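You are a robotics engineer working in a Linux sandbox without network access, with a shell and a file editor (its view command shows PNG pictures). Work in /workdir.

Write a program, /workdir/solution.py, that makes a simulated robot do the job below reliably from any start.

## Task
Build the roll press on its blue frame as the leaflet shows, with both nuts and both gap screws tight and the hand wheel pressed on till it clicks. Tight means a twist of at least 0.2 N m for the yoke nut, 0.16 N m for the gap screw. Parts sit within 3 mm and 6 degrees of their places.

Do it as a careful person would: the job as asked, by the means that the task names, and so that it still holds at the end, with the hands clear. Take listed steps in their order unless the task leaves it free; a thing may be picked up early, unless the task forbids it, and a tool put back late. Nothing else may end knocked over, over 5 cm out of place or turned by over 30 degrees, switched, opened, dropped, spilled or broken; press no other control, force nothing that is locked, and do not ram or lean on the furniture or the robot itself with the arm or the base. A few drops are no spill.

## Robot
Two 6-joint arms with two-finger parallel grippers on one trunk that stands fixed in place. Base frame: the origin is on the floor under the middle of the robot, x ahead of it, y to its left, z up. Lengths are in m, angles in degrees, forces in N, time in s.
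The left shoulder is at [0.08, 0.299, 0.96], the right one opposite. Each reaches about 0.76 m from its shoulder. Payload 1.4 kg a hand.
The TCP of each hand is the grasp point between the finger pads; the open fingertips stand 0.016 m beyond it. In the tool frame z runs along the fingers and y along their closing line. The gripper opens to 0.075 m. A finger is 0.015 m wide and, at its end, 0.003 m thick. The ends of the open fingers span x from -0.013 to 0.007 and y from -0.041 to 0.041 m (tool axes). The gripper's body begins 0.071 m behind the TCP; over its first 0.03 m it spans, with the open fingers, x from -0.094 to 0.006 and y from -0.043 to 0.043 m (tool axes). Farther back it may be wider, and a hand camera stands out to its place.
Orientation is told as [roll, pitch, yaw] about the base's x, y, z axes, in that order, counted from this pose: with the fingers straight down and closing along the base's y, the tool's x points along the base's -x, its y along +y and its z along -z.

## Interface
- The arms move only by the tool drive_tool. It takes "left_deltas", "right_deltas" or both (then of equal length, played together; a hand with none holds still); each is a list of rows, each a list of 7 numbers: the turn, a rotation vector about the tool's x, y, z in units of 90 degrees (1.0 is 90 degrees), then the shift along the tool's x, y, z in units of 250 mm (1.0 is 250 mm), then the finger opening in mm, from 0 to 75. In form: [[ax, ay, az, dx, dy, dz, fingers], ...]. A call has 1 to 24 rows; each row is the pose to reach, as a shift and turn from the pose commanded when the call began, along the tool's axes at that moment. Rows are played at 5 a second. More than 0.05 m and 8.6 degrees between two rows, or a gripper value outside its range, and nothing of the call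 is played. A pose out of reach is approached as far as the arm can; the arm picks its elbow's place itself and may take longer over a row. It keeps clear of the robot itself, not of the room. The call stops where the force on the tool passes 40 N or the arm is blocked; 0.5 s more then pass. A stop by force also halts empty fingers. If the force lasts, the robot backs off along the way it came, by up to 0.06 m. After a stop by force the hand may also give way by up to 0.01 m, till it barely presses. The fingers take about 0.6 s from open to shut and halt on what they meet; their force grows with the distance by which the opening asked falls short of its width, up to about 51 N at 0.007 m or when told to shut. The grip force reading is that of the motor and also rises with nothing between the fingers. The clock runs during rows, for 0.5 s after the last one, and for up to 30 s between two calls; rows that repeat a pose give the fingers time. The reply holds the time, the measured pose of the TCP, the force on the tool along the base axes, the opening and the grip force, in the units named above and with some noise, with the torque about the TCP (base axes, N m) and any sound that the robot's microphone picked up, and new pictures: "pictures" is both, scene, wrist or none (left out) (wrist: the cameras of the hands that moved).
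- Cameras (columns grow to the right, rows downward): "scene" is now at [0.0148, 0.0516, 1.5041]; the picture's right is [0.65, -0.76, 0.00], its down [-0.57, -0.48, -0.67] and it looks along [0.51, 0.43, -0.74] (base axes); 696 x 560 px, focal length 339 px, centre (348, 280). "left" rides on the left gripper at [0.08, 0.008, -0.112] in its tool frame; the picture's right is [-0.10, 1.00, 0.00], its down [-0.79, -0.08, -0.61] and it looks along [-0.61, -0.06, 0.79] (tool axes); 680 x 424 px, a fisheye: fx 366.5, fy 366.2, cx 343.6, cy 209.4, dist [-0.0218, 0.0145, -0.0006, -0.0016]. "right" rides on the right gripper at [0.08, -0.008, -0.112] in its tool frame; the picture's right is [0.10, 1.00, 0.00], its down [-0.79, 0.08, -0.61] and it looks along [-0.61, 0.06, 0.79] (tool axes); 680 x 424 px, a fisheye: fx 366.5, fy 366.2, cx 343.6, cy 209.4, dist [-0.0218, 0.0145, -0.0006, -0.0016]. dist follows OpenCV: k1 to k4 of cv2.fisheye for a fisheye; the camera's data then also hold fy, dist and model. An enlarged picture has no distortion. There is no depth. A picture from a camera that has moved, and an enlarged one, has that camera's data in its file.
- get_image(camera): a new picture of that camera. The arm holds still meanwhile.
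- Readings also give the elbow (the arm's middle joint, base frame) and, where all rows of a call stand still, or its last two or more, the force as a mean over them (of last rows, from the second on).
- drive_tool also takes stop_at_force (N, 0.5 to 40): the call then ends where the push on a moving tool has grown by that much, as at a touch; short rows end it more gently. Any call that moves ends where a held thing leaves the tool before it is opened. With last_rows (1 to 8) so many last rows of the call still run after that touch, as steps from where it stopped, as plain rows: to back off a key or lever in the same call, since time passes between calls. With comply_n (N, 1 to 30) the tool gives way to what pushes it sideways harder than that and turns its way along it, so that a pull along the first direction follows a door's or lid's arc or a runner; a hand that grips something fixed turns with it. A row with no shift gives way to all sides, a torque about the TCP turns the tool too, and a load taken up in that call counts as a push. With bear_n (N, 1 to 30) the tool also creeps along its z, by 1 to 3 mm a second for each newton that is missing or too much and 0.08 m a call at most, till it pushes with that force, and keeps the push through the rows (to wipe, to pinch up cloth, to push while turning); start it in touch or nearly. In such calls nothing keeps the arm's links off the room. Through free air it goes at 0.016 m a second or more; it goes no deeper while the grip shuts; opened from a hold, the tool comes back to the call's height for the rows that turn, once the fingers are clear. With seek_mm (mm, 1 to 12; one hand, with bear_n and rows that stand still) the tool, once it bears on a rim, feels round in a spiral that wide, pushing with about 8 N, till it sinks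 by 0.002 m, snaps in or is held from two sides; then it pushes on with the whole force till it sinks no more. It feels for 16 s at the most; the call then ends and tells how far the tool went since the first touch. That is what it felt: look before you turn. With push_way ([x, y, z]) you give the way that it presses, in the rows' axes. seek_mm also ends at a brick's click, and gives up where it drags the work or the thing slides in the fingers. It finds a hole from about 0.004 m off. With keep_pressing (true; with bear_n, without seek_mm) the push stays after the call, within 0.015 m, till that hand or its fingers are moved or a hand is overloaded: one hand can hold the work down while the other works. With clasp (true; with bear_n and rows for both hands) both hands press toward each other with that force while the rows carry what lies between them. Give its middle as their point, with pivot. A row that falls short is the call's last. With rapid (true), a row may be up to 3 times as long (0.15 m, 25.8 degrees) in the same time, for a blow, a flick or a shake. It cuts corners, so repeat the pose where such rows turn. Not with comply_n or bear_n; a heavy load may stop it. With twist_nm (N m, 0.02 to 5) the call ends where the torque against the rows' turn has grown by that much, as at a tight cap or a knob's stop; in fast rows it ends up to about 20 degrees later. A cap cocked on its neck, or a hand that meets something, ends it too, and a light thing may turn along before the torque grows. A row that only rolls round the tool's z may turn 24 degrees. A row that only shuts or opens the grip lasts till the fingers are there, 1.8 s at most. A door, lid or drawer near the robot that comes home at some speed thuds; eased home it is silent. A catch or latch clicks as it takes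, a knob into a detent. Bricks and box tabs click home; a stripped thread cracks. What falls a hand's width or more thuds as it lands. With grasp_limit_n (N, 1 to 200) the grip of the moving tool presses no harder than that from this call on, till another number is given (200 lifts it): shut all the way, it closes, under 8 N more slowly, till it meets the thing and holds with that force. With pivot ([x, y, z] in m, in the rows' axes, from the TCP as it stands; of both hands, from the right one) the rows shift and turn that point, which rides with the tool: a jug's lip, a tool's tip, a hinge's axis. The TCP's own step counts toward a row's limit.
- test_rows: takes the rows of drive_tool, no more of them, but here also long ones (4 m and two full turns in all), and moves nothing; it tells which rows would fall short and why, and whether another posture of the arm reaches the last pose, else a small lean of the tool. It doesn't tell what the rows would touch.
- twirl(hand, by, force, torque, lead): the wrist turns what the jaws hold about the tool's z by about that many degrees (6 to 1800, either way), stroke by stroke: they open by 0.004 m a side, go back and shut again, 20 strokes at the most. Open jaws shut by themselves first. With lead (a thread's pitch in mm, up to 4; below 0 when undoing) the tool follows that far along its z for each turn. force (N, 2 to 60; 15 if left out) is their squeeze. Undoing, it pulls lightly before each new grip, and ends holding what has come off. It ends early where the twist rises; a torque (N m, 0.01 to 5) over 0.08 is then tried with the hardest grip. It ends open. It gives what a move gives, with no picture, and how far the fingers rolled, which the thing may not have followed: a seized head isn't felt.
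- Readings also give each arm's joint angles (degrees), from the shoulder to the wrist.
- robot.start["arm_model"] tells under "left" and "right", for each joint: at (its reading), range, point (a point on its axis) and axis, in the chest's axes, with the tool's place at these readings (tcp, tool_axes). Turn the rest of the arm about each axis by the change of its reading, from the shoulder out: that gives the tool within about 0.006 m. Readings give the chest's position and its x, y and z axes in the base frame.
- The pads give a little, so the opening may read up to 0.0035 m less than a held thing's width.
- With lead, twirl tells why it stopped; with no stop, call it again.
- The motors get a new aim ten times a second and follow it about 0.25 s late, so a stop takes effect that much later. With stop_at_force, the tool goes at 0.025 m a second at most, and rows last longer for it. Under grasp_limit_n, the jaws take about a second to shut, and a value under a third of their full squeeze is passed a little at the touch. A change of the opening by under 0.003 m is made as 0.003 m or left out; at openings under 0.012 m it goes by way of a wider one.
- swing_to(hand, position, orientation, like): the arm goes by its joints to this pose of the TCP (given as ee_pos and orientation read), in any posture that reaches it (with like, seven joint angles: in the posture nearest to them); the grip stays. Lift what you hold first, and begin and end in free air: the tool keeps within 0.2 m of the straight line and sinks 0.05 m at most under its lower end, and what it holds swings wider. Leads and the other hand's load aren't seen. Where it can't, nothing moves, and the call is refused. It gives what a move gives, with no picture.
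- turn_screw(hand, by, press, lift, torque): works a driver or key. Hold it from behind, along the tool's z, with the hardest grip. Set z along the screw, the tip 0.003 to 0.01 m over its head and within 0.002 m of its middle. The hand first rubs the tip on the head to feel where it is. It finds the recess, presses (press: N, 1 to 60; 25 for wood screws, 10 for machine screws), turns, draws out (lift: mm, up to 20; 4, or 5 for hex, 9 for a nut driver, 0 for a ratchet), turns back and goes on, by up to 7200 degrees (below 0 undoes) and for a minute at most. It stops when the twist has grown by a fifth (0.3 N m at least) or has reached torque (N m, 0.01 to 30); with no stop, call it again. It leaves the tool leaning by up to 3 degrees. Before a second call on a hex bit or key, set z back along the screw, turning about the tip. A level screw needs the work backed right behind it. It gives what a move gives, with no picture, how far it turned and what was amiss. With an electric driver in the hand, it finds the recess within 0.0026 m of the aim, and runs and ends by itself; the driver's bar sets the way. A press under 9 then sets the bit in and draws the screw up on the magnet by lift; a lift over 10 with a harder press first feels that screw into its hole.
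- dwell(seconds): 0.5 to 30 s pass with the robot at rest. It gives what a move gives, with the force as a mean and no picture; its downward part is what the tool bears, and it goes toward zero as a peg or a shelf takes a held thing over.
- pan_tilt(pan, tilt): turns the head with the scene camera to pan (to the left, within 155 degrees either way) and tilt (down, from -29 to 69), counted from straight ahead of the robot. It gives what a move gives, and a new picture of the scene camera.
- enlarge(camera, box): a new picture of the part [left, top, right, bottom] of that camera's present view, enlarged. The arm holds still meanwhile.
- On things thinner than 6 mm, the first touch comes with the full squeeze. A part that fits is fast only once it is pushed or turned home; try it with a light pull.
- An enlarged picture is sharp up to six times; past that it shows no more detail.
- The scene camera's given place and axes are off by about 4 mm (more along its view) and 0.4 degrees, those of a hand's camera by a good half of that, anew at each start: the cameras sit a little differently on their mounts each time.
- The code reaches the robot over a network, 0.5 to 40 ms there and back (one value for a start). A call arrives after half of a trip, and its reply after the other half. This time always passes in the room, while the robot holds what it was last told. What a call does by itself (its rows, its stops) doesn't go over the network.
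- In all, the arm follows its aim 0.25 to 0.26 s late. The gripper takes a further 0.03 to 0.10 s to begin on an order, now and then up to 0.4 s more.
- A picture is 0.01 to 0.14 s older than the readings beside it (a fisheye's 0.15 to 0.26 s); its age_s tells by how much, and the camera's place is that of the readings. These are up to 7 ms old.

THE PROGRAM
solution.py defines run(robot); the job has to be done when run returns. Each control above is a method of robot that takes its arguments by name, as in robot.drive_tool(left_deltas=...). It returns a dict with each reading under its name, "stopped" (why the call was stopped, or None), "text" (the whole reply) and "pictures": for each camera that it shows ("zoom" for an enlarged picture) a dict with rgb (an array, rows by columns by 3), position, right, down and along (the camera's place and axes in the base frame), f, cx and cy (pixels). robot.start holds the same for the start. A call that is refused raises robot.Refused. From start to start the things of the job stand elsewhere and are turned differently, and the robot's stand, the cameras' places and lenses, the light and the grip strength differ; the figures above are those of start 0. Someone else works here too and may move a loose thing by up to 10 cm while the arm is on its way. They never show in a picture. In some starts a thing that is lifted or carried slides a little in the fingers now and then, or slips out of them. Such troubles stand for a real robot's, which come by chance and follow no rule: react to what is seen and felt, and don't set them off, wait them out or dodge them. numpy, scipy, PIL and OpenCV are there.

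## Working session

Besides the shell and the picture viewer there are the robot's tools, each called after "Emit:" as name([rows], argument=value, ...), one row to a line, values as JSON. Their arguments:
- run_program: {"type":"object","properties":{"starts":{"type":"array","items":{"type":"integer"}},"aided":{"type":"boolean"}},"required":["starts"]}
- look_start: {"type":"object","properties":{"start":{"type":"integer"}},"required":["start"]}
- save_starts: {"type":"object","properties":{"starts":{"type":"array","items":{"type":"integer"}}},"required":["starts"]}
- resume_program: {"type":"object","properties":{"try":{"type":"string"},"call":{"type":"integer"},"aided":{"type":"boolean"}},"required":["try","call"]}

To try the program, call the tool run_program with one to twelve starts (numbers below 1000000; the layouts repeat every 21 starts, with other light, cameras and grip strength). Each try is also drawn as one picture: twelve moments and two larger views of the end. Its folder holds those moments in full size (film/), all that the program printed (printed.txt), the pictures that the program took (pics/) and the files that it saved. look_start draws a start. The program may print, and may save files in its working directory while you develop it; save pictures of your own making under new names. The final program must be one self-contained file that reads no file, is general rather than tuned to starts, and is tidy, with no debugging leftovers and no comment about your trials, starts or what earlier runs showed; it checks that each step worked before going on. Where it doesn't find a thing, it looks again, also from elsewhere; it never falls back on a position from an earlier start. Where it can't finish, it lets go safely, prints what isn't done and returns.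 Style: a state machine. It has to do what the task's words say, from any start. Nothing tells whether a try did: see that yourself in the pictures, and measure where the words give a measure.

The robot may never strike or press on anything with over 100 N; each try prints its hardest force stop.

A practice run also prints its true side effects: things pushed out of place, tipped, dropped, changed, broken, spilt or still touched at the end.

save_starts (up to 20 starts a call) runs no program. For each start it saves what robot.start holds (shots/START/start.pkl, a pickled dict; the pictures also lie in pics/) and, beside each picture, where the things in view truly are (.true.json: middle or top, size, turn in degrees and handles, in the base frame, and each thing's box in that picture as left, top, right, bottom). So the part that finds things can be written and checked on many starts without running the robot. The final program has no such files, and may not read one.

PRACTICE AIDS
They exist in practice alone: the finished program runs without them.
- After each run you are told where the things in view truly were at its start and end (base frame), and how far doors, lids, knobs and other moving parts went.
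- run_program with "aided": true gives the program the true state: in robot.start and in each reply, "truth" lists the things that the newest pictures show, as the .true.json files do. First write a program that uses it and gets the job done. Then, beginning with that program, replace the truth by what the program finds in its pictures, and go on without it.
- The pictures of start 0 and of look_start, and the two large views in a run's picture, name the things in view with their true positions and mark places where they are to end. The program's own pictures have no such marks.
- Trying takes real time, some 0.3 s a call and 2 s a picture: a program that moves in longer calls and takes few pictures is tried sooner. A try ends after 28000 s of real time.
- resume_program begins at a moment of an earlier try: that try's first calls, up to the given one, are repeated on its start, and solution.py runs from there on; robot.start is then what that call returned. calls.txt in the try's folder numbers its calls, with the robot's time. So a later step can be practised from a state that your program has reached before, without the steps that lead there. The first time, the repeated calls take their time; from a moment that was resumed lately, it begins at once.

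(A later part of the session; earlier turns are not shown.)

```bash
cd /workdir; cat src/a_*.py src/b_*.py
```

```text
from functools import lru_cache

import cv2
import numpy as np
from scipy.spatial import cKDTree
from scipy.spatial.transform import Rotation

MM = 0.001
DEG = np.pi / 180
EX, EY, EZ = np.eye(3)


# ---------------------------------------------------------------- poses

def unit(v):
    v = np.asarray(v, float)
    return v / np.maximum(np.linalg.norm(v, axis=-1, keepdims=True), 1e-12)


def norm(v):
    return float(np.linalg.norm(v))


def rot(v):
    return cv2.Rodrigues(np.array(v, float))[0]


def rotvec(R):
    return Rotation.from_matrix(R).as_rotvec()


def pose(p=(0, 0, 0), R=None):
    T = np.eye(4)
    T[:3, 3] = p
    if R is not None:
        T[:3, :3] = R
    return T


def inv(T):
    return pose(-T[:3, :3].T @ T[:3, 3], T[:3, :3].T)


def apply(T, P):
    return np.asarray(P, float) @ T[:3, :3].T + T[:3, 3]


def step_pose(T, d):
    """T moved by the shift d[:3] and the turn d[3:], both in its own axes."""
    return T @ pose(d[:3], rot(d[3:]))


def pose_step(A, B):
    """The step that takes A to B."""
    D = inv(A) @ B
    return np.r_[D[:3, 3], rotvec(D[:3, :3])]


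def blend(A, B, s):
    return step_pose(A, s * pose_step(A, B))


def shifted(T, v):
    return pose(v) @ T


def turned(T, point, turn):
    """T turned by the rotation vector `turn` about a line through `point`."""
    return pose(point, rot(turn)) @ pose(-np.asarray(point)) @ T


def heading(T):
    return float(np.arctan2(T[1, 0] - T[0, 1], T[0, 0] + T[1, 1]))


def wrap(a, period=2 * np.pi):
    return (a + period / 2) % period - period / 2


def skew(v):
    return np.array([[0, -v[2], v[1]], [v[2], 0, -v[0]], [-v[1], v[0], 0.0]])
# ---------------------------------------------------------------- shapes

COLOURS = ["blue", "bronze", "yellow", "red", "white", "black", "green", "steel"]
FREE = -1  # owner of an edge that is kept although it lies on a solid: the rim of a hole


class Shape:
    """A union of convex solids, given in mm, with sample points on their edges."""

    def __init__(self, spacing):
        self.spacing = spacing
        self.solids = []
        self.rows = []
        self.corners = []
        self.wires = []

    def _count(self, length):
        return max(1, int(length / self.spacing + 0.513))

    def _sample(self, P, T, n1, n2, radius, colour, tube=0, owner=None):
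        """Edge points between two faces, or (tube) points on the axis of a cylinder, for one of its sides."""
        n = len(P)
        full = [np.broadcast_to(np.asarray(a, float), (n, 3)) for a in (P, T, n1, n2)]
        tail = [radius, COLOURS.index(colour), tube, len(self.solids) if owner is None else owner]
        self.rows.append(np.hstack(full + [np.broadcast_to(tail, (n, 4))]))

    def edge(self, a, b, n1, n2, radius, colour, owner=None):
        a, b = np.asarray(a, float), np.asarray(b, float)
        length = norm(b - a)
        along = (b - a) / length
        trim = min(0.2 * length, 0.5 + radius)
        n = self._count(length)
        s = trim + (length - 2 * trim) * (np.arange(n) + 0.5) / n
        inward = radius * (n1 + n2) / (1 + n1 @ n2)
        self._sample(a + s[:, None] * along - inward, along, n1, n2, radius, colour, 0, owner)

    def hull(self, low, high, colour, radius=0.0, edges=True):
        """The convex solid between two polygons whose corners correspond."""
        low, high = np.asarray(low, float), np.asarray(high, float)
        middle = (low.mean(0) + high.mean(0)) / 2
        n = len(low)

        def face(a, b, c):
            normal = unit(np.cross(b - a, c - a))
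            return normal if normal @ (a - middle) > 0 else -normal

        caps = [face(*low[:3]), face(*high[:3])]
        sides = [face(low[i], low[(i + 1) % n], high[i]) for i in range(n)]
        for i in range(n if edges else 0):
            j = (i + 1) % n
            self.edge(low[i], low[j], caps[0], sides[i], radius, colour)
            self.edge(high[i], high[j], caps[1], sides[i], radius, colour)
            self.edge(low[i], high[i], sides[i - 1], sides[i], radius, colour)
        normals = np.array(caps + sides)
        corners = np.vstack([low, high])
        self.solids.append((normals, (corners @ normals.T).max(0)))
        self.corners.append(corners)
        self.wires += [*zip(low, high), *zip(corners, np.vstack([np.roll(low, 1, 0), np.roll(high, 1, 0)]))]

    def prism(self, outline, z0, z1, colour, radius=0.0, edges=True, axes=(0, 1, 2)):
        ends = []
        for z in (z0, z1):
            P = np.zeros((len(outline), 3))
            P[:, list(axes)] = np.c_[outline, np.full(len(outline), z)]
            ends.append(P)
        self.hull(*ends, colour, radius, edges)

    def box(self, x, y, z, colour, radius=0.0, edges=True):
        outline = [(x[0], y[0]), (x[1], y[0]), (x[1], y[1]), (x[0], y[1])]
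        self.prism(outline, min(z), max(z), colour, radius, edges)

    def ring(self, centre, axis, r, cap, side, colour, arc=(0, 360), owner=None):
        """A circular edge between faces whose normals are given as (outward, axial)."""
        axis = np.asarray(axis, float)
        u = np.roll(np.abs(axis), 1)
        v = np.cross(np.abs(axis), u)
        n = max(6, self._count(1.3 * r * (arc[1] - arc[0]) * DEG))
        a = (arc[0] + (arc[1] - arc[0]) * (np.arange(n) + 0.5) / n)[:, None] * DEG
        out = np.cos(a) * u + np.sin(a) * v
        normals = [unit(k[0] * out + k[1] * axis) for k in (cap, side)]
        self._sample(centre + r * out, np.cross(axis, out), *normals, 0.0, colour, 0, owner)

    def rod(self, base, axis, length, r, colour, chamfer=(0, 0), edges=True):
        """A cylinder from `base` along one of the axes, with chamfered ends."""
        base, axis = np.asarray(base, float), np.asarray(axis, float)
        if edges:
            for at, c, sign in ((0, chamfer[0], -1), (length, chamfer[1], 1)):
                self.ring(base + at * axis, axis, r - c, (0, sign), (1, sign * (c > 0)), colour)
                if c > 0:
                    self.ring(base + (at - sign * c) * axis, axis, r, (1, sign), (1, 0), colour)
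            n = self._count(length)
            s = chamfer[0] + (length - sum(chamfer)) * (np.arange(n) + 0.5) / n
            for side in (-1, 1):
                self._sample(base + s[:, None] * axis, axis, axis, axis, r, colour, side)
        u = np.roll(np.abs(axis), 1)
        a = np.arange(12)[:, None] * 30 * DEG
        rim = (r - 0.3 * max(chamfer)) * (np.cos(a) * u + np.sin(a) * np.cross(axis, u))
        self.hull(base + rim, base + length * axis + rim, colour, edges=False)

    def star(self, base, axis, length, r, notch, lobes, colour):
        """A disc with a zigzag rim."""
        base, axis = np.asarray(base, float), np.asarray(axis, float)
        u = np.roll(np.abs(axis), 1)
        k = np.arange(2 * lobes)[:, None]
        rim = (r - notch * (k % 2)) * (np.cos(k * np.pi / lobes) * u + np.sin(k * np.pi / lobes) * np.cross(axis, u))
        sides = unit(np.cross(np.roll(rim, -1, 0) - rim, axis))
        for i, (a, b) in enumerate(zip(base + rim, base + np.roll(rim, -1, 0))):
            self.edge(a, b, -axis, sides[i], 0, colour, FREE)
            self.edge(a + length * axis, b + length * axis, axis, sides[i], 0, colour, FREE)
            if i % 2 == 0:
                self.edge(a, a + length * axis, sides[i - 1], sides[i], 0, colour, FREE)
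        core = rim[::2] * (1 - 0.8 * notch / r)
        self.hull(base + core, base + length * axis + core, colour, edges=False)

    def done(self):
        """Convert to metres and drop the samples that lie on or in another solid."""
        self.normals = np.vstack([n for n, _ in self.solids])
        self.offsets = np.concatenate([d for _, d in self.solids]) * MM
        self.first = np.cumsum([0] + [len(d) for _, d in self.solids[:-1]])
        self.corners = [c * MM for c in self.corners]
        self.cloud = np.vstack(self.corners)
        self.skin = np.vstack([np.linspace(a, b, 2 + int(norm(b - a) / 4)) for a, b in self.wires]) * MM
        self.low, self.high = self.cloud.min(0), self.cloud.max(0)
        self.middle = (self.low + self.high) / 2
        self.size = np.linalg.norm(self.cloud - self.middle, axis=1).max()
        rows = np.vstack(self.rows) if self.rows else np.zeros((0, 16))
        rows[:, :3] *= MM
        rows[:, 12] *= MM
        depth = self.depths(rows[:, :3] + rows[:, 12:13] * unit(rows[:, 6:9] + rows[:, 9:12]) * (rows[:, 14:15] == 0))
        own = rows[:, 15].astype(int)[:, None] == np.arange(len(self.solids))
        rows = rows[(np.where(own, 1, depth).min(1) > 0.11 * MM) | (rows[:, 14] != 0) | (rows[:, 15] == FREE)]
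        self.P, self.T, self.n1, self.n2 = (rows[:, i:i + 3] for i in (0, 3, 6, 9))
        self.radius, self.colour, self.tube = rows[:, 12], rows[:, 13].astype(int), rows[:, 14]
        return self

    def depths(self, P):
        """For each point and solid: about how far outside the point lies (below 0: inside)."""
        if len(P) == 0:
            return np.zeros((0, len(self.solids)))
        return np.maximum.reduceat(P @ self.normals.T - self.offsets, self.first, axis=1)

    def distance(self, P, cap):
        """About how far the nearest of the points lies outside, up to `cap`."""
        near = ((P > self.low - cap) & (P < self.high + cap)).all(1)
        return self.depths(P[near]).min(initial=cap)

    def crossings(self, eye, P, grow):
        """Where the rays from `eye` (0) through the points (1) enter each solid; inf if they miss."""
        slope = (P - eye) @ self.normals.T
        room = self.offsets + grow - self.normals @ eye
        t = room / np.where(np.abs(slope) < 1e-12, 1e-12, slope)
        enter = np.maximum.reduceat(np.where(slope < 0, t, 0), self.first, axis=1)
        leave = np.minimum.reduceat(np.where(slope < 0, np.inf, t), self.first, axis=1)
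        return np.where(enter < leave, enter, np.inf)

    def hides(self, eye, P, grow):
        return self.crossings(eye, P, grow).min(1) < 1

    def outline(self, eye):
        """The edge points seen from `eye`: place, tangent, outward normal, colour, and whether on a contour."""
        view = unit(eye - self.P)
        f1, f2 = (self.n1 * view).sum(1), (self.n2 * view).sum(1)
        tube = self.tube != 0
        contour = tube | ((f1 > 0) != (f2 > 0))
        crease = ~tube & (f1 > 0.12) & (f2 > 0.12)
        side = unit(np.cross(self.T, view))
        sign = np.where(tube, self.tube, np.sign((side * (self.n1 + self.n2)).sum(1)))
        side *= sign[:, None]
        toward = eye - self.P
        toward -= self.T * (toward * self.T).sum(1)[:, None]
        lean = np.clip(self.radius / np.maximum(np.linalg.norm(toward, axis=1), 1e-6), 0, 1)[:, None]
        out = np.where(contour[:, None], side * np.sqrt(1 - lean ** 2) + unit(toward) * lean, unit(self.n1 + self.n2))
        P = self.P + self.radius[:, None] * out
        index = np.flatnonzero(contour | crease)
        probe = P[index] + 0.45 * MM * out[index] + 0.3 * MM * view[index]
        probe += (0.45 * self.radius[index] * ~tube[index])[:, None] * out[index]
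        index = index[~self.hides(eye, probe, -0.1 * MM)]
        return P[index], self.T[index], side[index], self.colour[index], contour[index], index


def gap(shape, T, solids, cap=6 * MM):
    """The least distance between a shape and the solids, given as (shape, pose), up to `cap`."""
    least = cap
    for other, place in solids:
        D = inv(place) @ T
        if norm(apply(D, shape.middle) - other.middle) < shape.size + other.size + cap:
            least = min(least, other.distance(apply(D, shape.skin), cap), shape.distance(apply(inv(D), other.cloud), cap))
    return least


def lowest(shape, T):
    """The height of a shape's lowest point, for one pose or for many."""
    return (T[..., 2, :3] @ shape.cloud.T).min(-1) + T[..., 2, 3]
```

```bash
cd /workdir; cat src/c_models.py src/c_parts.py
```

```text
# ---------------------------------------------------------------- the press and its parts
# Frame axes: x from its front to its back, y toward the gears, z up from the bench. Sizes in mm.

STAND_Y, STUD_X, BLOCK_X = 66.0, 25.6, 46.0
SILL_TOP, POST_TOP, STUD_TOP, PIN_TOP, BLOCK_TOP, PEG_TOP = 31.1, 105.5, 127.4, 116.5, 35.3, 44.9
HALF_HIGH, DOUBLE_HIGH, YOKE_HIGH, NUT_HIGH, SCREW_HIGH, KNOB_FOOT = 18.0, 34.3, 12.0, 18.0, 53.0, 39.3
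SHAFT_END, HUB_SEAT, HUB_END, TEETH = 102.0, 81.5, 32.8, 17


def mirrored(a, b):
    return [(a, b), (-b, -a)]


def polygon(n, r, centre=(0, 0)):
    a = np.arange(n) * 2 * np.pi / n
    return np.c_[np.cos(a), np.sin(a)] * r + centre


def frame_shape():
    s = Shape(2.5)
    s.box((-69.2, 69.2), (-104.7, 104.7), (0, 12.9), "blue", 1.9)
    for y in mirrored(57, 75):
        s.box((-36, 36), y, (12.9, SILL_TOP), "blue", 1.8)
        for x in mirrored(15.3, 36):
            s.box(x, y, (SILL_TOP, POST_TOP), "blue", 2.6)
    for x in mirrored(35.8, 56.2):
        s.box(x, (-22, 22), (12.9, BLOCK_TOP), "blue", 2.9)
    for i in (-1, 1):
        for j in (-1, 1):
            top, r, chamfer = (PIN_TOP, 3.85, 1.6) if i == j else (STUD_TOP, 3.78, 1.05)
            s.rod((i * STUD_X, j * STAND_Y, POST_TOP), EZ, top - POST_TOP, r, "steel", (0, chamfer))
            s.rod((i * BLOCK_X, j * 11, BLOCK_TOP), EZ, PEG_TOP - BLOCK_TOP, 2.9, "steel", (0, 0.6))
            s.prism(polygon(6, 7, (i * 58, j * 93)), 12.9, 18.8, "steel")
    return s


def bearing_shape(high, groove_down):
    s = Shape(1.2)
    a, w, g = 14.95, 12.5, 7.4
    s.box((-g, g), (-w, w), (g * groove_down, high - g), "bronze", edges=False)
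    for x in mirrored(g, a):
        s.box(x, (-w, w), (0, high), "bronze", edges=False)
    for z, up, grooved, arc in ((high, 1, True, (100, 260)), (0, -1, groove_down, (-80, 80))):
        for i in (-1, 1):
            s.edge((i * a, -9, z), (i * a, 9, z), up * EZ, i * EX, 0.2, "bronze", FREE)
            for x in mirrored(8, 14.5) if grooved else [(-14.5, 14.5)]:
                s.edge((x[0], i * w, z), (x[1], i * w, z), up * EZ, i * EY, 0.6, "bronze", FREE)
            if grooved:
                s.edge((i * g, -12, z), (i * g, 12, z), up * EZ, -i * EX, 0, "bronze", FREE)
                s.ring(np.array([0, i * w, z]), EY, g + 0.2, (0, i), (-1, 0), "bronze", arc, FREE)
    for x in mirrored(a, 19.7):
        for y in mirrored(9.55, w):
            s.box(x, y, (0.1, high - 0.1), "bronze", 0.25)
    return s.done()


def roll_shape(long_end):
    s = Shape(1.6)
    s.rod((0, -35.4, 0), EY, 70.8, 16.4, "steel", (0.7, 0.7))
    for i in (-1, 1):
        s.rod((0, i * 35.4, 0), i * EY, 17.6, 9, "steel")
        s.ring(np.array([0, i * 35.5, 0]), i * EY, 9.1, (0, 1), (1, 0), "steel", owner=FREE)
        s.rod((0, i * 53, 0), i * EY, 28, 6.8, "steel")
    s.rod((0, 81, 0), EY, 9, 14.2, "black")
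    tooth = np.array([(13.5, -1.4), (16, -1.4), (18.1, -0.35), (18.1, 0.35), (16, 1.4), (13.5, 1.4)])
    for a in np.arange(TEETH) * 2 * np.pi / TEETH:
        s.prism(tooth @ rot(a * EZ)[:2, :2], 81, 90, "black", axes=(0, 2, 1))
    if long_end:
        s.rod((0, -81, 0), -EY, SHAFT_END - 81, 6, "steel", (0, 1))
    return s.done()


def shaft_shape():
    s = Shape(1.0)
    s.rod((0, -86, 0), -EY, SHAFT_END - 86, 6, "steel", (0, 1))
    return s.done()


def add_yoke(s, z):
    x, c = 35.9, 3.1
    for a, b in mirrored(54, 78):
        outline = [(-x, a + c), (c - x, a), (x - c, a), (x, a + c), (x, b - c), (x - c, b), (c - x, b), (-x, b - c)]
        s.prism(outline, z, z + YOKE_HIGH, "yellow", 0.8)
    s.box((-12.2, 12.2), (-54, 54), (z, z + YOKE_HIGH), "yellow", 0.8)
    return s


def nut_shape():
    s = Shape(0.8)
    s.rod((0, 0, 0), EZ, 6, 7.6, "bronze", (0.4, 0))
    s.rod((0, 0, 6), EZ, NUT_HIGH - 6, 11.6, "bronze")
    s.ring(np.array([0, 0, NUT_HIGH]), EZ, 4.5, (0, 1), (-1, 0), "bronze", owner=FREE)
    return s.done()


def screw_shape():
    s = Shape(1.2)
    s.rod((0, 0, 0), EZ, KNOB_FOOT, 3.9, "steel", (0.8, 0))
    s.star((0, 0, KNOB_FOOT), EZ, SCREW_HIGH - KNOB_FOOT, 15.6, 1.65, 12, "red")
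    return s.done()


def table_shape():
    s = Shape(1.5)
    s.box((-10, 10), (-20, 20), (0, 27.8), "white", 0.1)
    s.box((-20.9, 20.9), (-27, 27), (27.8, 30.8), "white", 0.2)
    for y in mirrored(24, 27):
        s.box((-20.9, 20.9), y, (30.8, 36.8), "white", 0.2)
    return s.done()


def wheel_shape():
    s = Shape(1.5)
    s.star((0, 0, 0), EY, 14, 31.2, 3, 14, "black")
    s.rod((0, 14, 0), EY, HUB_END - 14, 12, "black")
    s.rod((0, 0, 0), -EY, 1.6, 10, "steel")
    return s.done()


def block_shape(*boxes):
    s = Shape(3.0)
    for box in boxes:
        s.box(*box, "green", edges=False)
    return s.done()


FRAME, YOKED, SHAFT = frame_shape().done(), add_yoke(frame_shape(), POST_TOP).done(), shaft_shape()
# The green stands, about the spot on the bench under the part that they hold.
RACK = block_shape(((-36, 36), (-55, 55), (0, 5)), *[((-36, 36), y, (5, 23)) for y in mirrored(38, 50)],
                   *[(x, y, (23, 35)) for x in mirrored(10, 36) for y in mirrored(38, 50)])
SCREW_BLOCK = block_shape(((-19, 19), (-19, 19), (0, 26)))
CRADLE = block_shape(((-28, 28), (-20, 34), (0, 4)), ((-27, 27), (-7, 21), (4, 18)))
LEAFLET = block_shape(((160, 320), (-200, 290), (0, 280)))  # the room that it may take up behind the frame
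CHEST = block_shape(((-175, 175), (-435, 435), (840, 905)))  # in the robot's base frame

# Cross sections of a finger in tool axes: z, x from and to, inner and outer face beyond the half opening.
FINGER = [(16, -5, 6.8, 0, 3), (0, -20, 6.8, 0.4, 7.5), (-38, -58, 6.8, 2, 19.5), (-54, -95, 6.8, 3, 25), (-62, -95, 6.8, 3, 25.6)]


def hand_shape(hand, opening, with_camera=True):
    """The gripper in tool axes, for an opening in m."""
    return gripper_shape(hand, round(opening / MM) / 2, with_camera)


@lru_cache(maxsize=None)
def gripper_shape(hand, h, with_camera):
    s = Shape(3.0)
    for i in (-1, 1):
        cuts = [[(x, i * (h + y), z) for x, y in ((x0, y0), (x1, y0), (x1, y1), (x0, y1))] for z, x0, x1, y0, y1 in FINGER]
        for a, b in zip(cuts, cuts[1:]):
            s.hull(a, b, "black", edges=False)
    s.box((-95, 6.8), (-44, 44), (-88, -62), "black", edges=False)
    s.box((-93, -15), (-29, 29), (-150, -88), "black", edges=False)
    s.box((-82, -6), (-38, 38), (-215, -150), "black", edges=False)
    if with_camera:
        y = 7.5 * SIDE[hand]
        s.box((-15, 75), (y - 5, y + 5), (-129, -119), "black", edges=False)
        s.prism(polygon(4, 16, (83, -124)), y - 12, y + 12, "black", edges=False, axes=(0, 2, 1))
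    return s.done()
# ---------------------------------------------------------------- kinds of parts

class Rest:
    """A way in which a part lies: its pose over the origin, the turn after which it looks the same again, its stand."""

    def __init__(self, T, period, stand=None):
        self.T, self.period, self.stand = T, period, stand


class Grip:
    """The tool's pose in a part's axes, with a spot of the finger pads (x, z) on a point of the part."""

    def __init__(self, point, bearing, tilt, width, cost=0.0, pad=(0, 8), play=6):
        self.T = pose(np.array(point) * MM, tool_axes(tilt * DEG, bearing * DEG)) @ pose((-pad[0] * MM, 0, -pad[1] * MM))
        self.width, self.cost = width * MM, cost
        self.wide, self.loose = min(width + 14, 75) * MM, (width + play) * MM


class Kind:
    """A kind of part. A half turn about each of `flips`, or any turn about `axle`, leaves it as it is; its rim has
    so many `lobes`. It can lie with any of `ups` pointing up, or so high on a stand. A fit is sure from the share `sure`."""

    def __init__(self, name, shape, weight, grips, ups, sure, flips=(), axle=None, lobes=1, stand=None, centre=None):
        self.name, self.shape, self.weight, self.grips, self.sure = name, shape, weight, grips, sure
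        self.axle, self.centre = axle, shape.middle if centre is None else centre
        self.spin = np.zeros(6) if axle is None else np.r_[0, 0, 0, axle]
        self.turns = [np.eye(4)] + [turned(np.eye(4), shape.middle, np.pi * axis) for axis in flips]
        if axle is not None:
            self.turns = [pose(R=rot(a * DEG * axle)) for a in range(0, 360, 6)]
        spins = [pose(R=rot(a * 120 * DEG / lobes * axle)) for a in (-1, 1) if lobes > 1]
        slides = [pose(a * MM * axle) @ spin for a in (-3, 3) for spin in [np.eye(4)] + spins if lobes == TEETH]
        self.spins, self.guesses = spins, spins + slides
        self.holds = np.array([[turn @ grip.T for turn in self.turns] for grip in grips])
        self.rests = [self.lying(unit(up)) for up in ups]
        if stand is not None:
            self.rests.insert(0, Rest(pose(stand[1] * MM * EZ), self.lying(EZ).period, stand[0]))

    def lying(self, up):
        R = rot(np.arccos(up[2]) * unit(np.cross(up, EZ) + 1e-9 * EY))
        T = pose(R=R) @ pose(-self.shape.middle)
        same = sum(up @ turn[:3, :3] @ up > 0.9999 for turn in self.turns)
        return Rest(shifted(T, -lowest(self.shape, T) * EZ), 2 * np.pi / same)

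    def own_turn(self, R):
        """The turn nearest to R that leaves the part as it is."""
        if self.axle is None:
            return max(self.turns, key=lambda turn: np.trace(turn[:3, :3].T @ R))
        u = np.roll(self.axle, 1)
        v = np.cross(self.axle, u)
        return pose(R=rot(self.axle * np.arctan2(v @ R @ u - u @ R @ v, u @ R @ u + v @ R @ v)))

    def freedoms(self, T):
        """The steps that the part can make as it lies, as columns: two shifts, a turn on the bench, and its spin."""
        up, none = T[2, :3], np.zeros(3)
        return np.array([np.r_[T[0, :3], none], np.r_[T[1, :3], none], np.r_[np.cross(self.shape.middle, up), up], self.spin]).T

    def doubt(self, T, shift_mm, turn_deg, height_mm=0.2):
        """The covariance of the pose of a part that lies about at T."""
        F = self.freedoms(T) * (shift_mm * MM, shift_mm * MM, turn_deg * DEG, 8 * DEG)
        return F @ F.T + np.linalg.inv(spread(height_mm, 0.2 + 0.3 * height_mm))

    def levelled(self, T, fitted):
        """The pose nearest to `fitted` in which the part lies as it does at T."""
        for _ in range(2):
            F = self.freedoms(T)
            units = np.r_[1, 1, 1, [self.shape.size] * 3]
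            x, y, turn, spin = np.linalg.lstsq(F * units[:, None], pose_step(T, fitted) * units, rcond=1e-4)[0]
            T = shifted(turned(T, apply(T, self.shape.middle), turn * EZ), (x, y, 0)) @ pose(R=rot(spin * F[3:, 3]))
        return T


def pinches(bearing, width, middle, spots, step=5, **options):
    """Grips from all round the closing line on the spots (x, y, z, cost), each from its own side of the part's middle."""
    return [Grip(spot[:3], bearing, tilt, width, spot[3], **options) for spot in spots for tilt in range(-180, 180, step)
            if np.subtract(spot[:3], middle) @ tool_axes(tilt * DEG, bearing * DEG)[:, 2] < 3]


def bearing_grips(high, faces):
    """On the side faces near a face that is given as (height, way into the part); or on the ends of a flange."""
    spots = [(0, 5, 0)] + [(i * x, depth, cost) for x, depth, cost in ((6, 4.5, 0.2), (11, 3.5, 0.6), (9, 0, 1)) for i in (-1, 1)]
    sides = [(x, 0, z + way * depth, cost) for z, way in faces for x, depth, cost in spots]
    flanges = [(0, y, z + way * 5, MAKESHIFT) for z, way in faces for y in (-9, 9)]
    return pinches(0, 25, (0, 0, high / 2), sides) + pinches(90, 39.4, (0, 0, high / 2), flanges)


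def roll_kind(name, long_end, weight, centre):
    grips = [Grip((0, 8, 0), bearing, tilt, 32.8, abs(tilt) / 60, (-3, 4)) for bearing in (-90, 90) for tilt in range(-10, 41, 10)]
    return Kind(name, roll_shape(long_end), weight, grips, [(0, -0.015, 1)], 0.35, (), EY, TEETH, (RACK, 31), centre * MM * EY)


def yoke_grips():
    tilts = range(-20, 71, 5)
    bar = [Grip((0, y, 12), bearing, tilt, 24.2, abs(y) / 15) for y in (0, -18, 18) for bearing in (-90, 90) for tilt in tilts]
    return bar + [Grip((x, y, 12), bearing, tilt, 24, 2 * MAKESHIFT) for x in (-24, 24) for y in (-66, 66) for bearing in (0, 180) for tilt in tilts]


def table_grips():
    """On the rails, the tray's ends or the foot. The grips on a far corner of the rails reach down behind the yoke."""
    rails = [(0, 0, 32, 0)] + [(i * x, 0, z, cost) for x, z, cost in ((9, 33, 0.3), (16, 35, 1)) for i in (-1, 1)]
    corner = [Grip((20.9, 0, 36.8), 0, tilt, 54, 1.5, (2.3, 11), 3.2) for tilt in range(36, 56)]
    ends = pinches(90, 41.8, (0, 0, 20), [(0, y, 32, 1.5) for y in (0, -18, 18)])
    foot = [g for bearing, width in ((0, 40), (90, 20)) for g in pinches(bearing, width, (0, 0, 20), [(0, 0, 6, MAKESHIFT)])]
    return pinches(0, 54, (0, 0, 20), rails) + corner + ends + foot


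MAKESHIFT = 2.0  # a grip that costs this much serves only to lay a part down differently
HALF = Kind("half bearing", bearing_shape(HALF_HIGH, False), 1.0, bearing_grips(HALF_HIGH, [(HALF_HIGH, -1), (0, 1)]),
            [EZ, -EZ, EX, EY], 0.55, [EZ])
DOUBLE = Kind("double bearing", bearing_shape(DOUBLE_HIGH, True), 2.0, bearing_grips(DOUBLE_HIGH, [(DOUBLE_HIGH, -1)]),
              [EZ, EX, EY], 0.55, [EX, EY, EZ])
LOWER_ROLL, UPPER_ROLL = roll_kind("lower roll", False, 6.7, 9), roll_kind("upper roll", True, 6.9, 6)
YOKE = Kind("yoke", add_yoke(Shape(1.8), 0).done(), 5.3, yoke_grips(), [EZ], 0.5)
NUT = Kind("yoke nut", nut_shape(), 0.5, pinches(0, 23.2, (0, 0, 10.5), [(0, 0, 13.5, 0), (0, 0, 8, 0.5)], pad=(1, 10)),
           [EZ, -EZ, EX], 0.42, (), EZ)
SCREW = Kind("gap screw", screw_shape(), 0.5, pinches(0, 30.2, (0, 0, 44), [(0, 0, 46, 0), (0, 0, 40, 1)]),
             [(1, 0, 0.3), EX, -EZ], 0.42, (), EZ, 12, (SCREW_BLOCK, 4))
TABLE = Kind("feed table", table_shape(), 0.5, table_grips(), [EZ, -EZ, (1, 0, 0.392), (0, 1, 0.252)], 0.4, [EZ])
WHEEL = Kind("hand wheel", wheel_shape(), 0.5, pinches(90, 60.8, (0, 10, 0), [(0, 7, 0, 0), (0, 16, 0, 1)], 10, pad=(-3, 4)),
             [EY, -EY, EZ, (0, -1, 0.98)], 0.45, (), EY, 14, (CRADLE, 36))
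KINDS = [HALF, DOUBLE, LOWER_ROLL, UPPER_ROLL, YOKE, NUT, SCREW, TABLE, WHEEL]
ROLLS, THREADED = (LOWER_ROLL, UPPER_ROLL), (NUT, SCREW)
```

```bash
cd /workdir; cat src/d_*.py src/e_*.py
```

```text
# ---------------------------------------------------------------- pictures

class View:
    """A picture with its camera; `T` is the camera's pose in whatever frame the caller works in."""

    def __init__(self, picture, T=None):
        self.rgb = np.ascontiguousarray(picture["rgb"])
        axes = np.array([picture[k] for k in ("right", "down", "along")], float).T
        self.told = pose(picture["position"], Rotation.from_matrix(axes).as_matrix())
        self.T = self.told if T is None else T
        self.f = np.array([picture["f"], picture.get("fy", picture["f"])], float)
        self.centre = np.array([picture["cx"], picture["cy"]], float) - 0.5
        self.dist = picture.get("dist")
        self.extent = np.array(self.rgb.shape[1::-1])
        self.cache = {}

    def at(self, T):
        other = View.__new__(View)
        other.__dict__.update(self.__dict__, T=T)
        return other

    def project(self, P):
        C = apply(inv(self.T), P)
        if self.dist is None:
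            return C[..., :2] / np.maximum(C[..., 2:], 1e-3) * self.f + self.centre
        r = np.maximum(np.linalg.norm(C[..., :2], axis=-1, keepdims=True), 1e-9)
        a = np.arctan2(r, C[..., 2:])
        bent = a * np.polyval(np.r_[np.asarray(self.dist)[::-1], 1], np.minimum(a, 1.4) ** 2)
        return C[..., :2] / r * bent * self.f + self.centre

    def rays(self, uv):
        xy = (np.asarray(uv, float) - self.centre) / self.f
        if self.dist is None:
            return unit(np.concatenate([xy, np.ones_like(xy[..., :1])], -1)) @ self.T[:3, :3].T
        bent = np.maximum(np.linalg.norm(xy, axis=-1, keepdims=True), 1e-9)
        a = bent
        for _ in range(5):
            a = bent / np.polyval(np.r_[np.asarray(self.dist)[::-1], 1], a ** 2)
        return np.concatenate([xy / bent * np.sin(a), np.cos(a)], -1) @ self.T[:3, :3].T

    def on_level(self, uv, z):
        d = self.rays(uv)
        return self.T[:3, 3] + d * (z - self.T[2, 3]) / np.minimum(d[..., 2:], -1e-3)

    def inside(self, uv, margin=0):
        return ((uv >= margin) & (uv <= self.extent - 1 - margin)).all(-1)

    def smooth(self, blur):
        if blur not in self.cache:
            self.cache[blur] = cv2.GaussianBlur(self.rgb.astype(np.float32), (0, 0), blur)
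        return self.cache[blur]


def sample(image, uv):
    flat = uv.reshape(len(uv), -1, 2).astype(np.float32)
    values = cv2.remap(image, flat, None, cv2.INTER_LINEAR, borderMode=cv2.BORDER_REPLICATE)
    return values.reshape(uv.shape[:-1] + image.shape[2:])


def ramp(x, low, high):
    return np.clip((x - low) / (high - low), 0, 1)


def likeness(rgb, colour):
    """How much each pixel looks like the named material, from 0 to 1."""
    r, g, b = np.moveaxis(rgb, -1, 0)
    total = r + g + b + 20
    if colour == "blue":
        return ramp((b - 0.65 * r - 0.35 * g) / total, 0.09, 0.17)
    if colour == "bronze":
        return ramp((r - b) / total, 0.09, 0.17) * ramp(g / (r + 5), 0.33, 0.43)
    if colour == "yellow":
        return ramp((g - b) / total, 0.13, 0.23) * ramp((r - g) / total, -0.04, 0.0)
    if colour == "red":
        return ramp((r - 1.7 * g) / total, 0.03, 0.13) * ramp((g - b) / total, 0.14, 0.09)
    if colour == "green":
        return ramp((g - 0.75 * r - 0.25 * b) / total, 0.05, 0.1) * ramp((g - b) / total, -0.01, 0.02)
    grey = ramp((np.maximum(np.maximum(r, g), b) - np.minimum(np.minimum(r, g), b)) / total, 0.16, 0.1)
    if colour == "grey":
        return grey
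    if colour == "white":
        return grey * ramp(total, 200, 300)
    if colour == "black":
        return grey * ramp(total, 300, 200)
    return np.ones_like(total)


MODEL_ERROR = 0.15 * MM  # how far the shapes may be from the real things


class Fit:
    """A fitted pose with its information matrix and the share of the outline that the pictures confirm."""

    def __init__(self, T, info, share=0.0, merit=0.0, count=0):
        self.T, self.info, self.share, self.merit, self.count = T, info, share, merit, count


def seen_edges(shape, T, view, blockers):
    """The shape's outline in a picture: points, pixels, outward normals, colours, contour flags."""
    eye = view.T[:3, 3]
    P, along, side, colour, contour, index = shape.outline(apply(inv(T), eye))
    world = apply(T, P)
    uv = view.project(world)
    tangent = view.project(apply(T, P + 1e-4 * along)) - uv
    across = view.project(apply(T, P + 1e-4 * side)) - uv
    keep = view.inside(uv, 4) & (np.linalg.norm(tangent, axis=1) > 0.25 * np.linalg.norm(across, axis=1))
    for other, place, grow in blockers:
        if keep.any():
            back = inv(place)
            keep[keep] = ~other.hides(apply(back, eye), apply(back, world[keep]), grow)
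    normal = unit(tangent[:, ::-1] * [1, -1])
    normal *= np.sign((normal * across).sum(1))[:, None]
    return P[keep], uv[keep], normal[keep], colour[keep], contour[keep], index[keep]


def edge_strength(view, uv, normal, colour, contour, reach):
    """The strength of a fitting edge at steps along each normal, and those steps in pixels."""
    pitch = max(0.5, reach / 12)
    steps = np.arange(-np.ceil(reach / pitch) - 4, np.ceil(reach / pitch) + 5) * pitch
    lanes = np.array([-1.5, 0, 1.5])[:, None, None] * max(1, pitch) * (normal[:, ::-1] * [1, -1])[:, None, None, :]
    where = uv[:, None, None, :] + lanes + steps[:, None] * normal[:, None, None, :]
    profile = sample(view.smooth(0.7 if pitch < 1 else 1.5), where).mean(1)
    change = profile[:, 2:] - profile[:, :-2]
    grey = change.mean(-1, keepdims=True)
    level = profile[:, 1:-1].mean(-1) + 40
    strength = np.sqrt(3 * grey[..., 0] ** 2 + 4 * ((change - grey) ** 2).sum(-1)) / level / min(2 * pitch, 2.0)
    for c in np.unique(colour):
        rows = colour == c
        like = likeness(profile[rows], COLOURS[c])
        strength[rows, 3:-3] *= 0.1 + 0.9 * cv2.blur(like, (3, 1))[:, :-8]
    return strength[:, 3:-3], steps[4:-4]


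def nearest_edges(view, uv, normal, colour, contour, reach):
    """For each point the offset of the likeliest edge along its normal, and a weight for it."""
    strength, steps = edge_strength(view, uv, normal, colour, contour, reach)
    mid = strength[:, 1:-1]
    peak = (mid >= strength[:, :-2]) & (mid > strength[:, 2:])
    merit = np.sqrt(mid) * peak * np.exp(-0.5 * (steps[1:-1] / (0.6 * reach)) ** 2)
    k = merit.argmax(1)
    rows = np.arange(len(k))
    a, b, c = (strength[rows, k + i] for i in range(3))
    offset = steps[k + 1] + (steps[1] - steps[0]) * np.clip(0.5 * (a - c) / np.minimum(a - 2 * b + c, -1e-9), -0.5, 0.5)
    weight = ramp(b, 0.03, 0.16) * peak[rows, k] * np.where(contour, 1.0, 0.25)
    return offset, weight


def pixel_slopes(view, T, P, normal):
    """How the points move along their normals with a step of the pose."""
    uv = view.project(apply(T, P))
    J = np.stack([((view.project(apply(T, P + 1e-5 * e)) - uv) * normal).sum(1) * 1e5 for e in np.eye(3)], 1)
    return np.hstack([J, np.cross(P, J)])


def spread(shift_mm, turn_deg):
    """An information matrix from standard deviations."""
    return np.diag(np.r_[np.broadcast_to(shift_mm, 3) * MM, np.broadcast_to(turn_deg, 3) * DEG] ** -2.0)


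def fit_pose(shape, T0, info0, views, blockers=(), reach=8.0, start=None):
    """Lay the shape's outline on the edges in the views, with the prior pose T0; reach is in pixels."""
    T = T0 if start is None else start
    reaches = [r for r in (32, 20, 13, 8, 5) if r < 0.8 * reach]
    for r in [reach] + reaches + [3.0, 2.5]:
        found = []
        for view in views:
            P, uv, normal, colour, contour, _ = seen_edges(shape, T, view, blockers)
            if len(P):
                offset, weight = nearest_edges(view, uv, normal, colour, contour, r)
                rough = np.hypot(1, MODEL_ERROR * view.f[0] / np.linalg.norm(apply(T, P) - view.T[:3, 3], axis=1))
                found.append((pixel_slopes(view, T, P, normal), offset, weight, contour, rough))
        if not found:
            return Fit(T0, info0)
        J, offset, weight, contour, rough = (np.concatenate(x) for x in zip(*found))
        scale = np.maximum(0.6 * rough, r / 5)
        prior = pose_step(T0, T)
        d = np.zeros(6)
        for k in (2.5, 1.8, 1.3, 1.0, 1.0):
            w = weight / (1 + ((offset - J @ d) / (k * scale)) ** 2) ** 2 / (3 * scale) ** 2
            info = info0 + J.T @ (J * w[:, None])
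            d = np.linalg.solve(info, J.T @ (w * offset) - info0 @ prior)
        T = step_pose(T, d)
    agree = np.minimum(weight * np.where(contour, 1, 4) * 1.5, 1) / (1 + ((offset - J @ d) / rough) ** 4)
    share = agree[contour].sum() / (contour.sum() + 5)
    return Fit(T, info, share, agree.sum() / (len(agree) + 10), int(agree[contour].sum()))


def coarse_maps(view, pitch):
    """The picture shrunk by `pitch`: its colours, and the direction and strength of its edges."""
    if ("coarse", pitch) not in view.cache:
        small = cv2.resize(view.smooth(0.7), None, fx=1 / pitch, fy=1 / pitch, interpolation=cv2.INTER_AREA)
        level = cv2.blur(small.mean(-1), (3, 3))[..., None] + 40
        gx, gy = (cv2.Sobel(small, cv2.CV_32F, i, 1 - i) / level for i in (1, 0))
        doubled = cv2.GaussianBlur(np.dstack([(gx * gx - gy * gy).sum(-1), 2 * (gx * gy).sum(-1)]), (0, 0), 0.7)
        doubled /= np.linalg.norm(doubled, axis=-1, keepdims=True) + 0.15
        colours = np.dstack([likeness(small, colour) for colour in COLOURS])
        view.cache["coarse", pitch] = colours, doubled
    return view.cache["coarse", pitch]


def best_slide(view, things, blockers, reach, pitch, points=90):
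    """The shift of the picture, in pixels, that lays the outlines of (shape, pose) best on its edges."""
    found = [seen_edges(shape, T, view, blockers) for shape, T in things]
    uv, normal, colour, contour = (np.concatenate([f[i] for f in found]) for i in (1, 2, 3, 4))
    if contour.sum() < 12:
        return np.zeros(2), 0.0
    pick = np.flatnonzero(contour)
    pick = pick[np.linspace(0, len(pick) - 1, min(points, len(pick))).astype(int)]
    pitch = max(1.0, round(2 * pitch) / 2)
    uv, normal, colour = (uv[pick] + 0.5) / pitch - 0.5, normal[pick], colour[pick, None]
    colours, doubled = coarse_maps(view, pitch)
    steps = np.arange(-int(reach / pitch), int(reach / pitch) + 1)
    grid = np.stack(np.meshgrid(steps, steps), -1).reshape(-1, 2)

    def cells(offset):
        at = np.rint(uv + offset * normal).astype(int)[:, None] + grid
        return np.clip(at[..., 1], 0, len(colours) - 1), np.clip(at[..., 0], 0, colours.shape[1] - 1)

    wanted = np.c_[normal[:, 0] ** 2 - normal[:, 1] ** 2, 2 * normal[:, 0] * normal[:, 1]]
    edge = np.maximum((doubled[cells(0)] * wanted[:, None]).sum(-1), 0)
    inner, outer = (colours[cells(offset) + (colour,)] for offset in (-1.5, 2))
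    merit = ((0.25 + 0.75 * inner) * edge * 0.7 + 0.3 * inner * (1 - outer)).mean(0)
    merit *= 1 - 0.05 * (grid ** 2).sum(1) / max(1, steps[-1] ** 2)
    return grid[merit.argmax()] * pitch, float(merit.max())


def slid(view, T, shift):
    """The pose T swung about the camera so that it appears shifted by so many pixels."""
    at = np.clip(view.project(T[:3, 3]), 0, view.extent)
    return turned(T, view.T[:3, 3], np.cross(view.rays(at), view.rays(at + shift)))


def search_pose(shape, T, info, view, blockers, search=0.0, guesses=()):
    """Fit a shape that may lie up to `search` metres beside the pose T, and nearer or farther as the prior allows.
    The guesses are steps from the best fit to poses that look much like it."""
    def worth(fit):
        step = pose_step(T, fit.T)
        return fit.merit - 0.004 * step @ info @ step

    ray = apply(T, shape.middle) - view.T[:3, 3]
    scale = view.f[0] / norm(ray)
    fits = [fit_pose(shape, T, info, [view], blockers, 2 * MM * scale)]
    if search > 0:
        along = T[:3, :3].T @ unit(ray)
        step = 1.2 * MM * norm(ray) / shape.size
        count = int(np.clip(2.5 * np.sqrt(along @ np.linalg.inv(info)[:3, :3] @ along) / step, 0, 2) + 0.5)
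        pitch = max(search / 16, 0.5 * MM) * scale
        for depth in np.arange(-count, count + 1) * step:
            start = shifted(T, depth * unit(ray))
            start = slid(view, start, best_slide(view, [(shape, start)], blockers, search * scale, pitch)[0])
            fits.append(fit_pose(shape, T, info, [view], blockers, max(3 * pitch, 0.05 * shape.size * scale), start))
    fit = max(fits, key=worth)
    fit = max([fit] + [fit_pose(shape, T, info, [view], blockers, 2 * MM * scale, fit.T @ guess) for guess in guesses], key=worth)
    replay(shape, T, info, view, blockers, search, fit)  # DEV
    return fit
# ---------------------------------------------------------------- arm geometry

SIDE = {"left": 1, "right": -1}
JOINT_RANGE = np.array([[-148, 173], [-88, 118], [2, 175], [-88, 88], [2, 178], [-118, 118]]) * DEG
UPPER_ARM, FOREARM, FOREARM_BEND = 0.264, float(np.hypot(0.245, 0.06)), float(np.arctan2(0.06, 0.245))
TOOL_LEVEL = np.array([[0, 0, 1.0], [0, 1, 0], [-1, 0, 0]])
TOOL_DOWN = np.diag([-1.0, 1, -1])


def shoulder(hand):
    return np.array([0.06, 0.3 * SIDE[hand], 0.96])


def links(hand, q):
    """The frames of the six joints and of the tool, and the joints' axes."""
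    s = SIDE[hand]
    chain = [(shoulder(hand), -s * EZ, q[0]), ((0.02, 0, 0), EY, q[1]), ((0, 0, 0.264), EY, q[2] - np.pi / 2),
             ((0.245, 0, 0.06), EY, q[3]), ((0.074, 0, 0), s * EZ, q[4] - np.pi / 2), ((0, 0, 0), -s * EX, q[5])]
    T, frames, axes = np.eye(4), [], []
    for p, axis, angle in chain:
        T = T @ pose(p, rot(axis * angle))
        frames.append(T)
        axes.append(T[:3, :3] @ axis)
    return frames + [T @ pose((0.1663, 0, -0.044), TOOL_LEVEL)], np.array(axes)


def forward(hand, q):
    return links(hand, q)[0][-1]


def jacobian(hand, q):
    frames, axes = links(hand, q)
    arms = frames[-1][:3, 3] - np.array([f[:3, 3] for f in frames[:-1]])
    return np.hstack([np.cross(axes, arms), axes]).T


def inverse(hand, T):
    """The joint angles for a tool pose or for many, and the distance from shoulder to wrist that each takes."""
    s = SIDE[hand]
    x, y, z = np.moveaxis(T[..., :3, :] @ (-0.044, 0, -0.1663, 1) - shoulder(hand), -1, 0)
    swing = np.arctan2(y, x)
    M = np.moveaxis(T[..., :3, :3] @ TOOL_LEVEL.T, (-2, -1), (0, 1))
    ahead, aside = M[0] * np.cos(swing) + M[1] * np.sin(swing), M[1] * np.cos(swing) - M[0] * np.sin(swing)
    pitch = np.arctan2(-M[2, 0], ahead[0])
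    u, v = np.hypot(x, y) - 0.02 - 0.074 * np.cos(pitch), z + 0.074 * np.sin(pitch)
    span = np.hypot(u, v)
    inner = np.arccos(np.clip((UPPER_ARM ** 2 + FOREARM ** 2 - span ** 2) / (2 * UPPER_ARM * FOREARM), -1, 1))
    lift = np.arctan2(u, v) - np.arccos(np.clip((UPPER_ARM ** 2 + span ** 2 - FOREARM ** 2) / (2 * UPPER_ARM * span), -1, 1))
    elbow = np.pi - inner + FOREARM_BEND
    q = [-s * swing, lift, elbow, pitch - lift - elbow + np.pi / 2,
         np.pi / 2 + s * np.arcsin(np.clip(aside[0], -1, 1)), -s * np.arctan2(-aside[2], aside[1])]
    return np.stack(q, -1), span


def tool_axes(tilt, bearing):
    """Fingers leaning by `tilt` from straight down toward the direction `bearing`, closing level."""
    return rot(bearing * EZ) @ rot(-tilt * EY) @ TOOL_DOWN


def read_pose(reply, hand):
    R = Rotation.from_euler("xyz", reply[hand + "_orientation"], degrees=True).as_matrix()
    return pose(reply[hand + "_ee_pos"], R @ TOOL_DOWN)


def told_orientation(T):
    return Rotation.from_matrix(T[:3, :3] @ TOOL_DOWN).as_euler("xyz", degrees=True).tolist()


def read_joints(reply, hand):
    """The motor angles, sharpened by the finer readings of the tool's and the elbow's place."""
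    told = np.delete(reply[hand + "_joint angles"], 2) * DEG
    T, q = read_pose(reply, hand), told.copy()
    for _ in range(2):
        frames, axes = links(hand, q)
        elbow = np.zeros((3, 6))
        for j in range(2):
            elbow[:, j] = np.cross(axes[j], frames[2][:3, 3] - frames[j][:3, 3])
        J = jacobian(hand, q)
        A = np.vstack([J[:3] / (0.07 * MM), J[3:] / (0.04 * DEG), elbow / (0.4 * MM), np.eye(6) / (0.04 * DEG)])
        b = np.r_[(T[:3, 3] - frames[-1][:3, 3]) / (0.07 * MM), rotvec(T[:3, :3] @ frames[-1][:3, :3].T) / (0.04 * DEG),
                  (reply[hand + "_elbow"] - frames[2][:3, 3]) / (0.4 * MM), (told - q) / (0.04 * DEG)]
        q = q + np.linalg.lstsq(A, b, rcond=None)[0]
    return q
```

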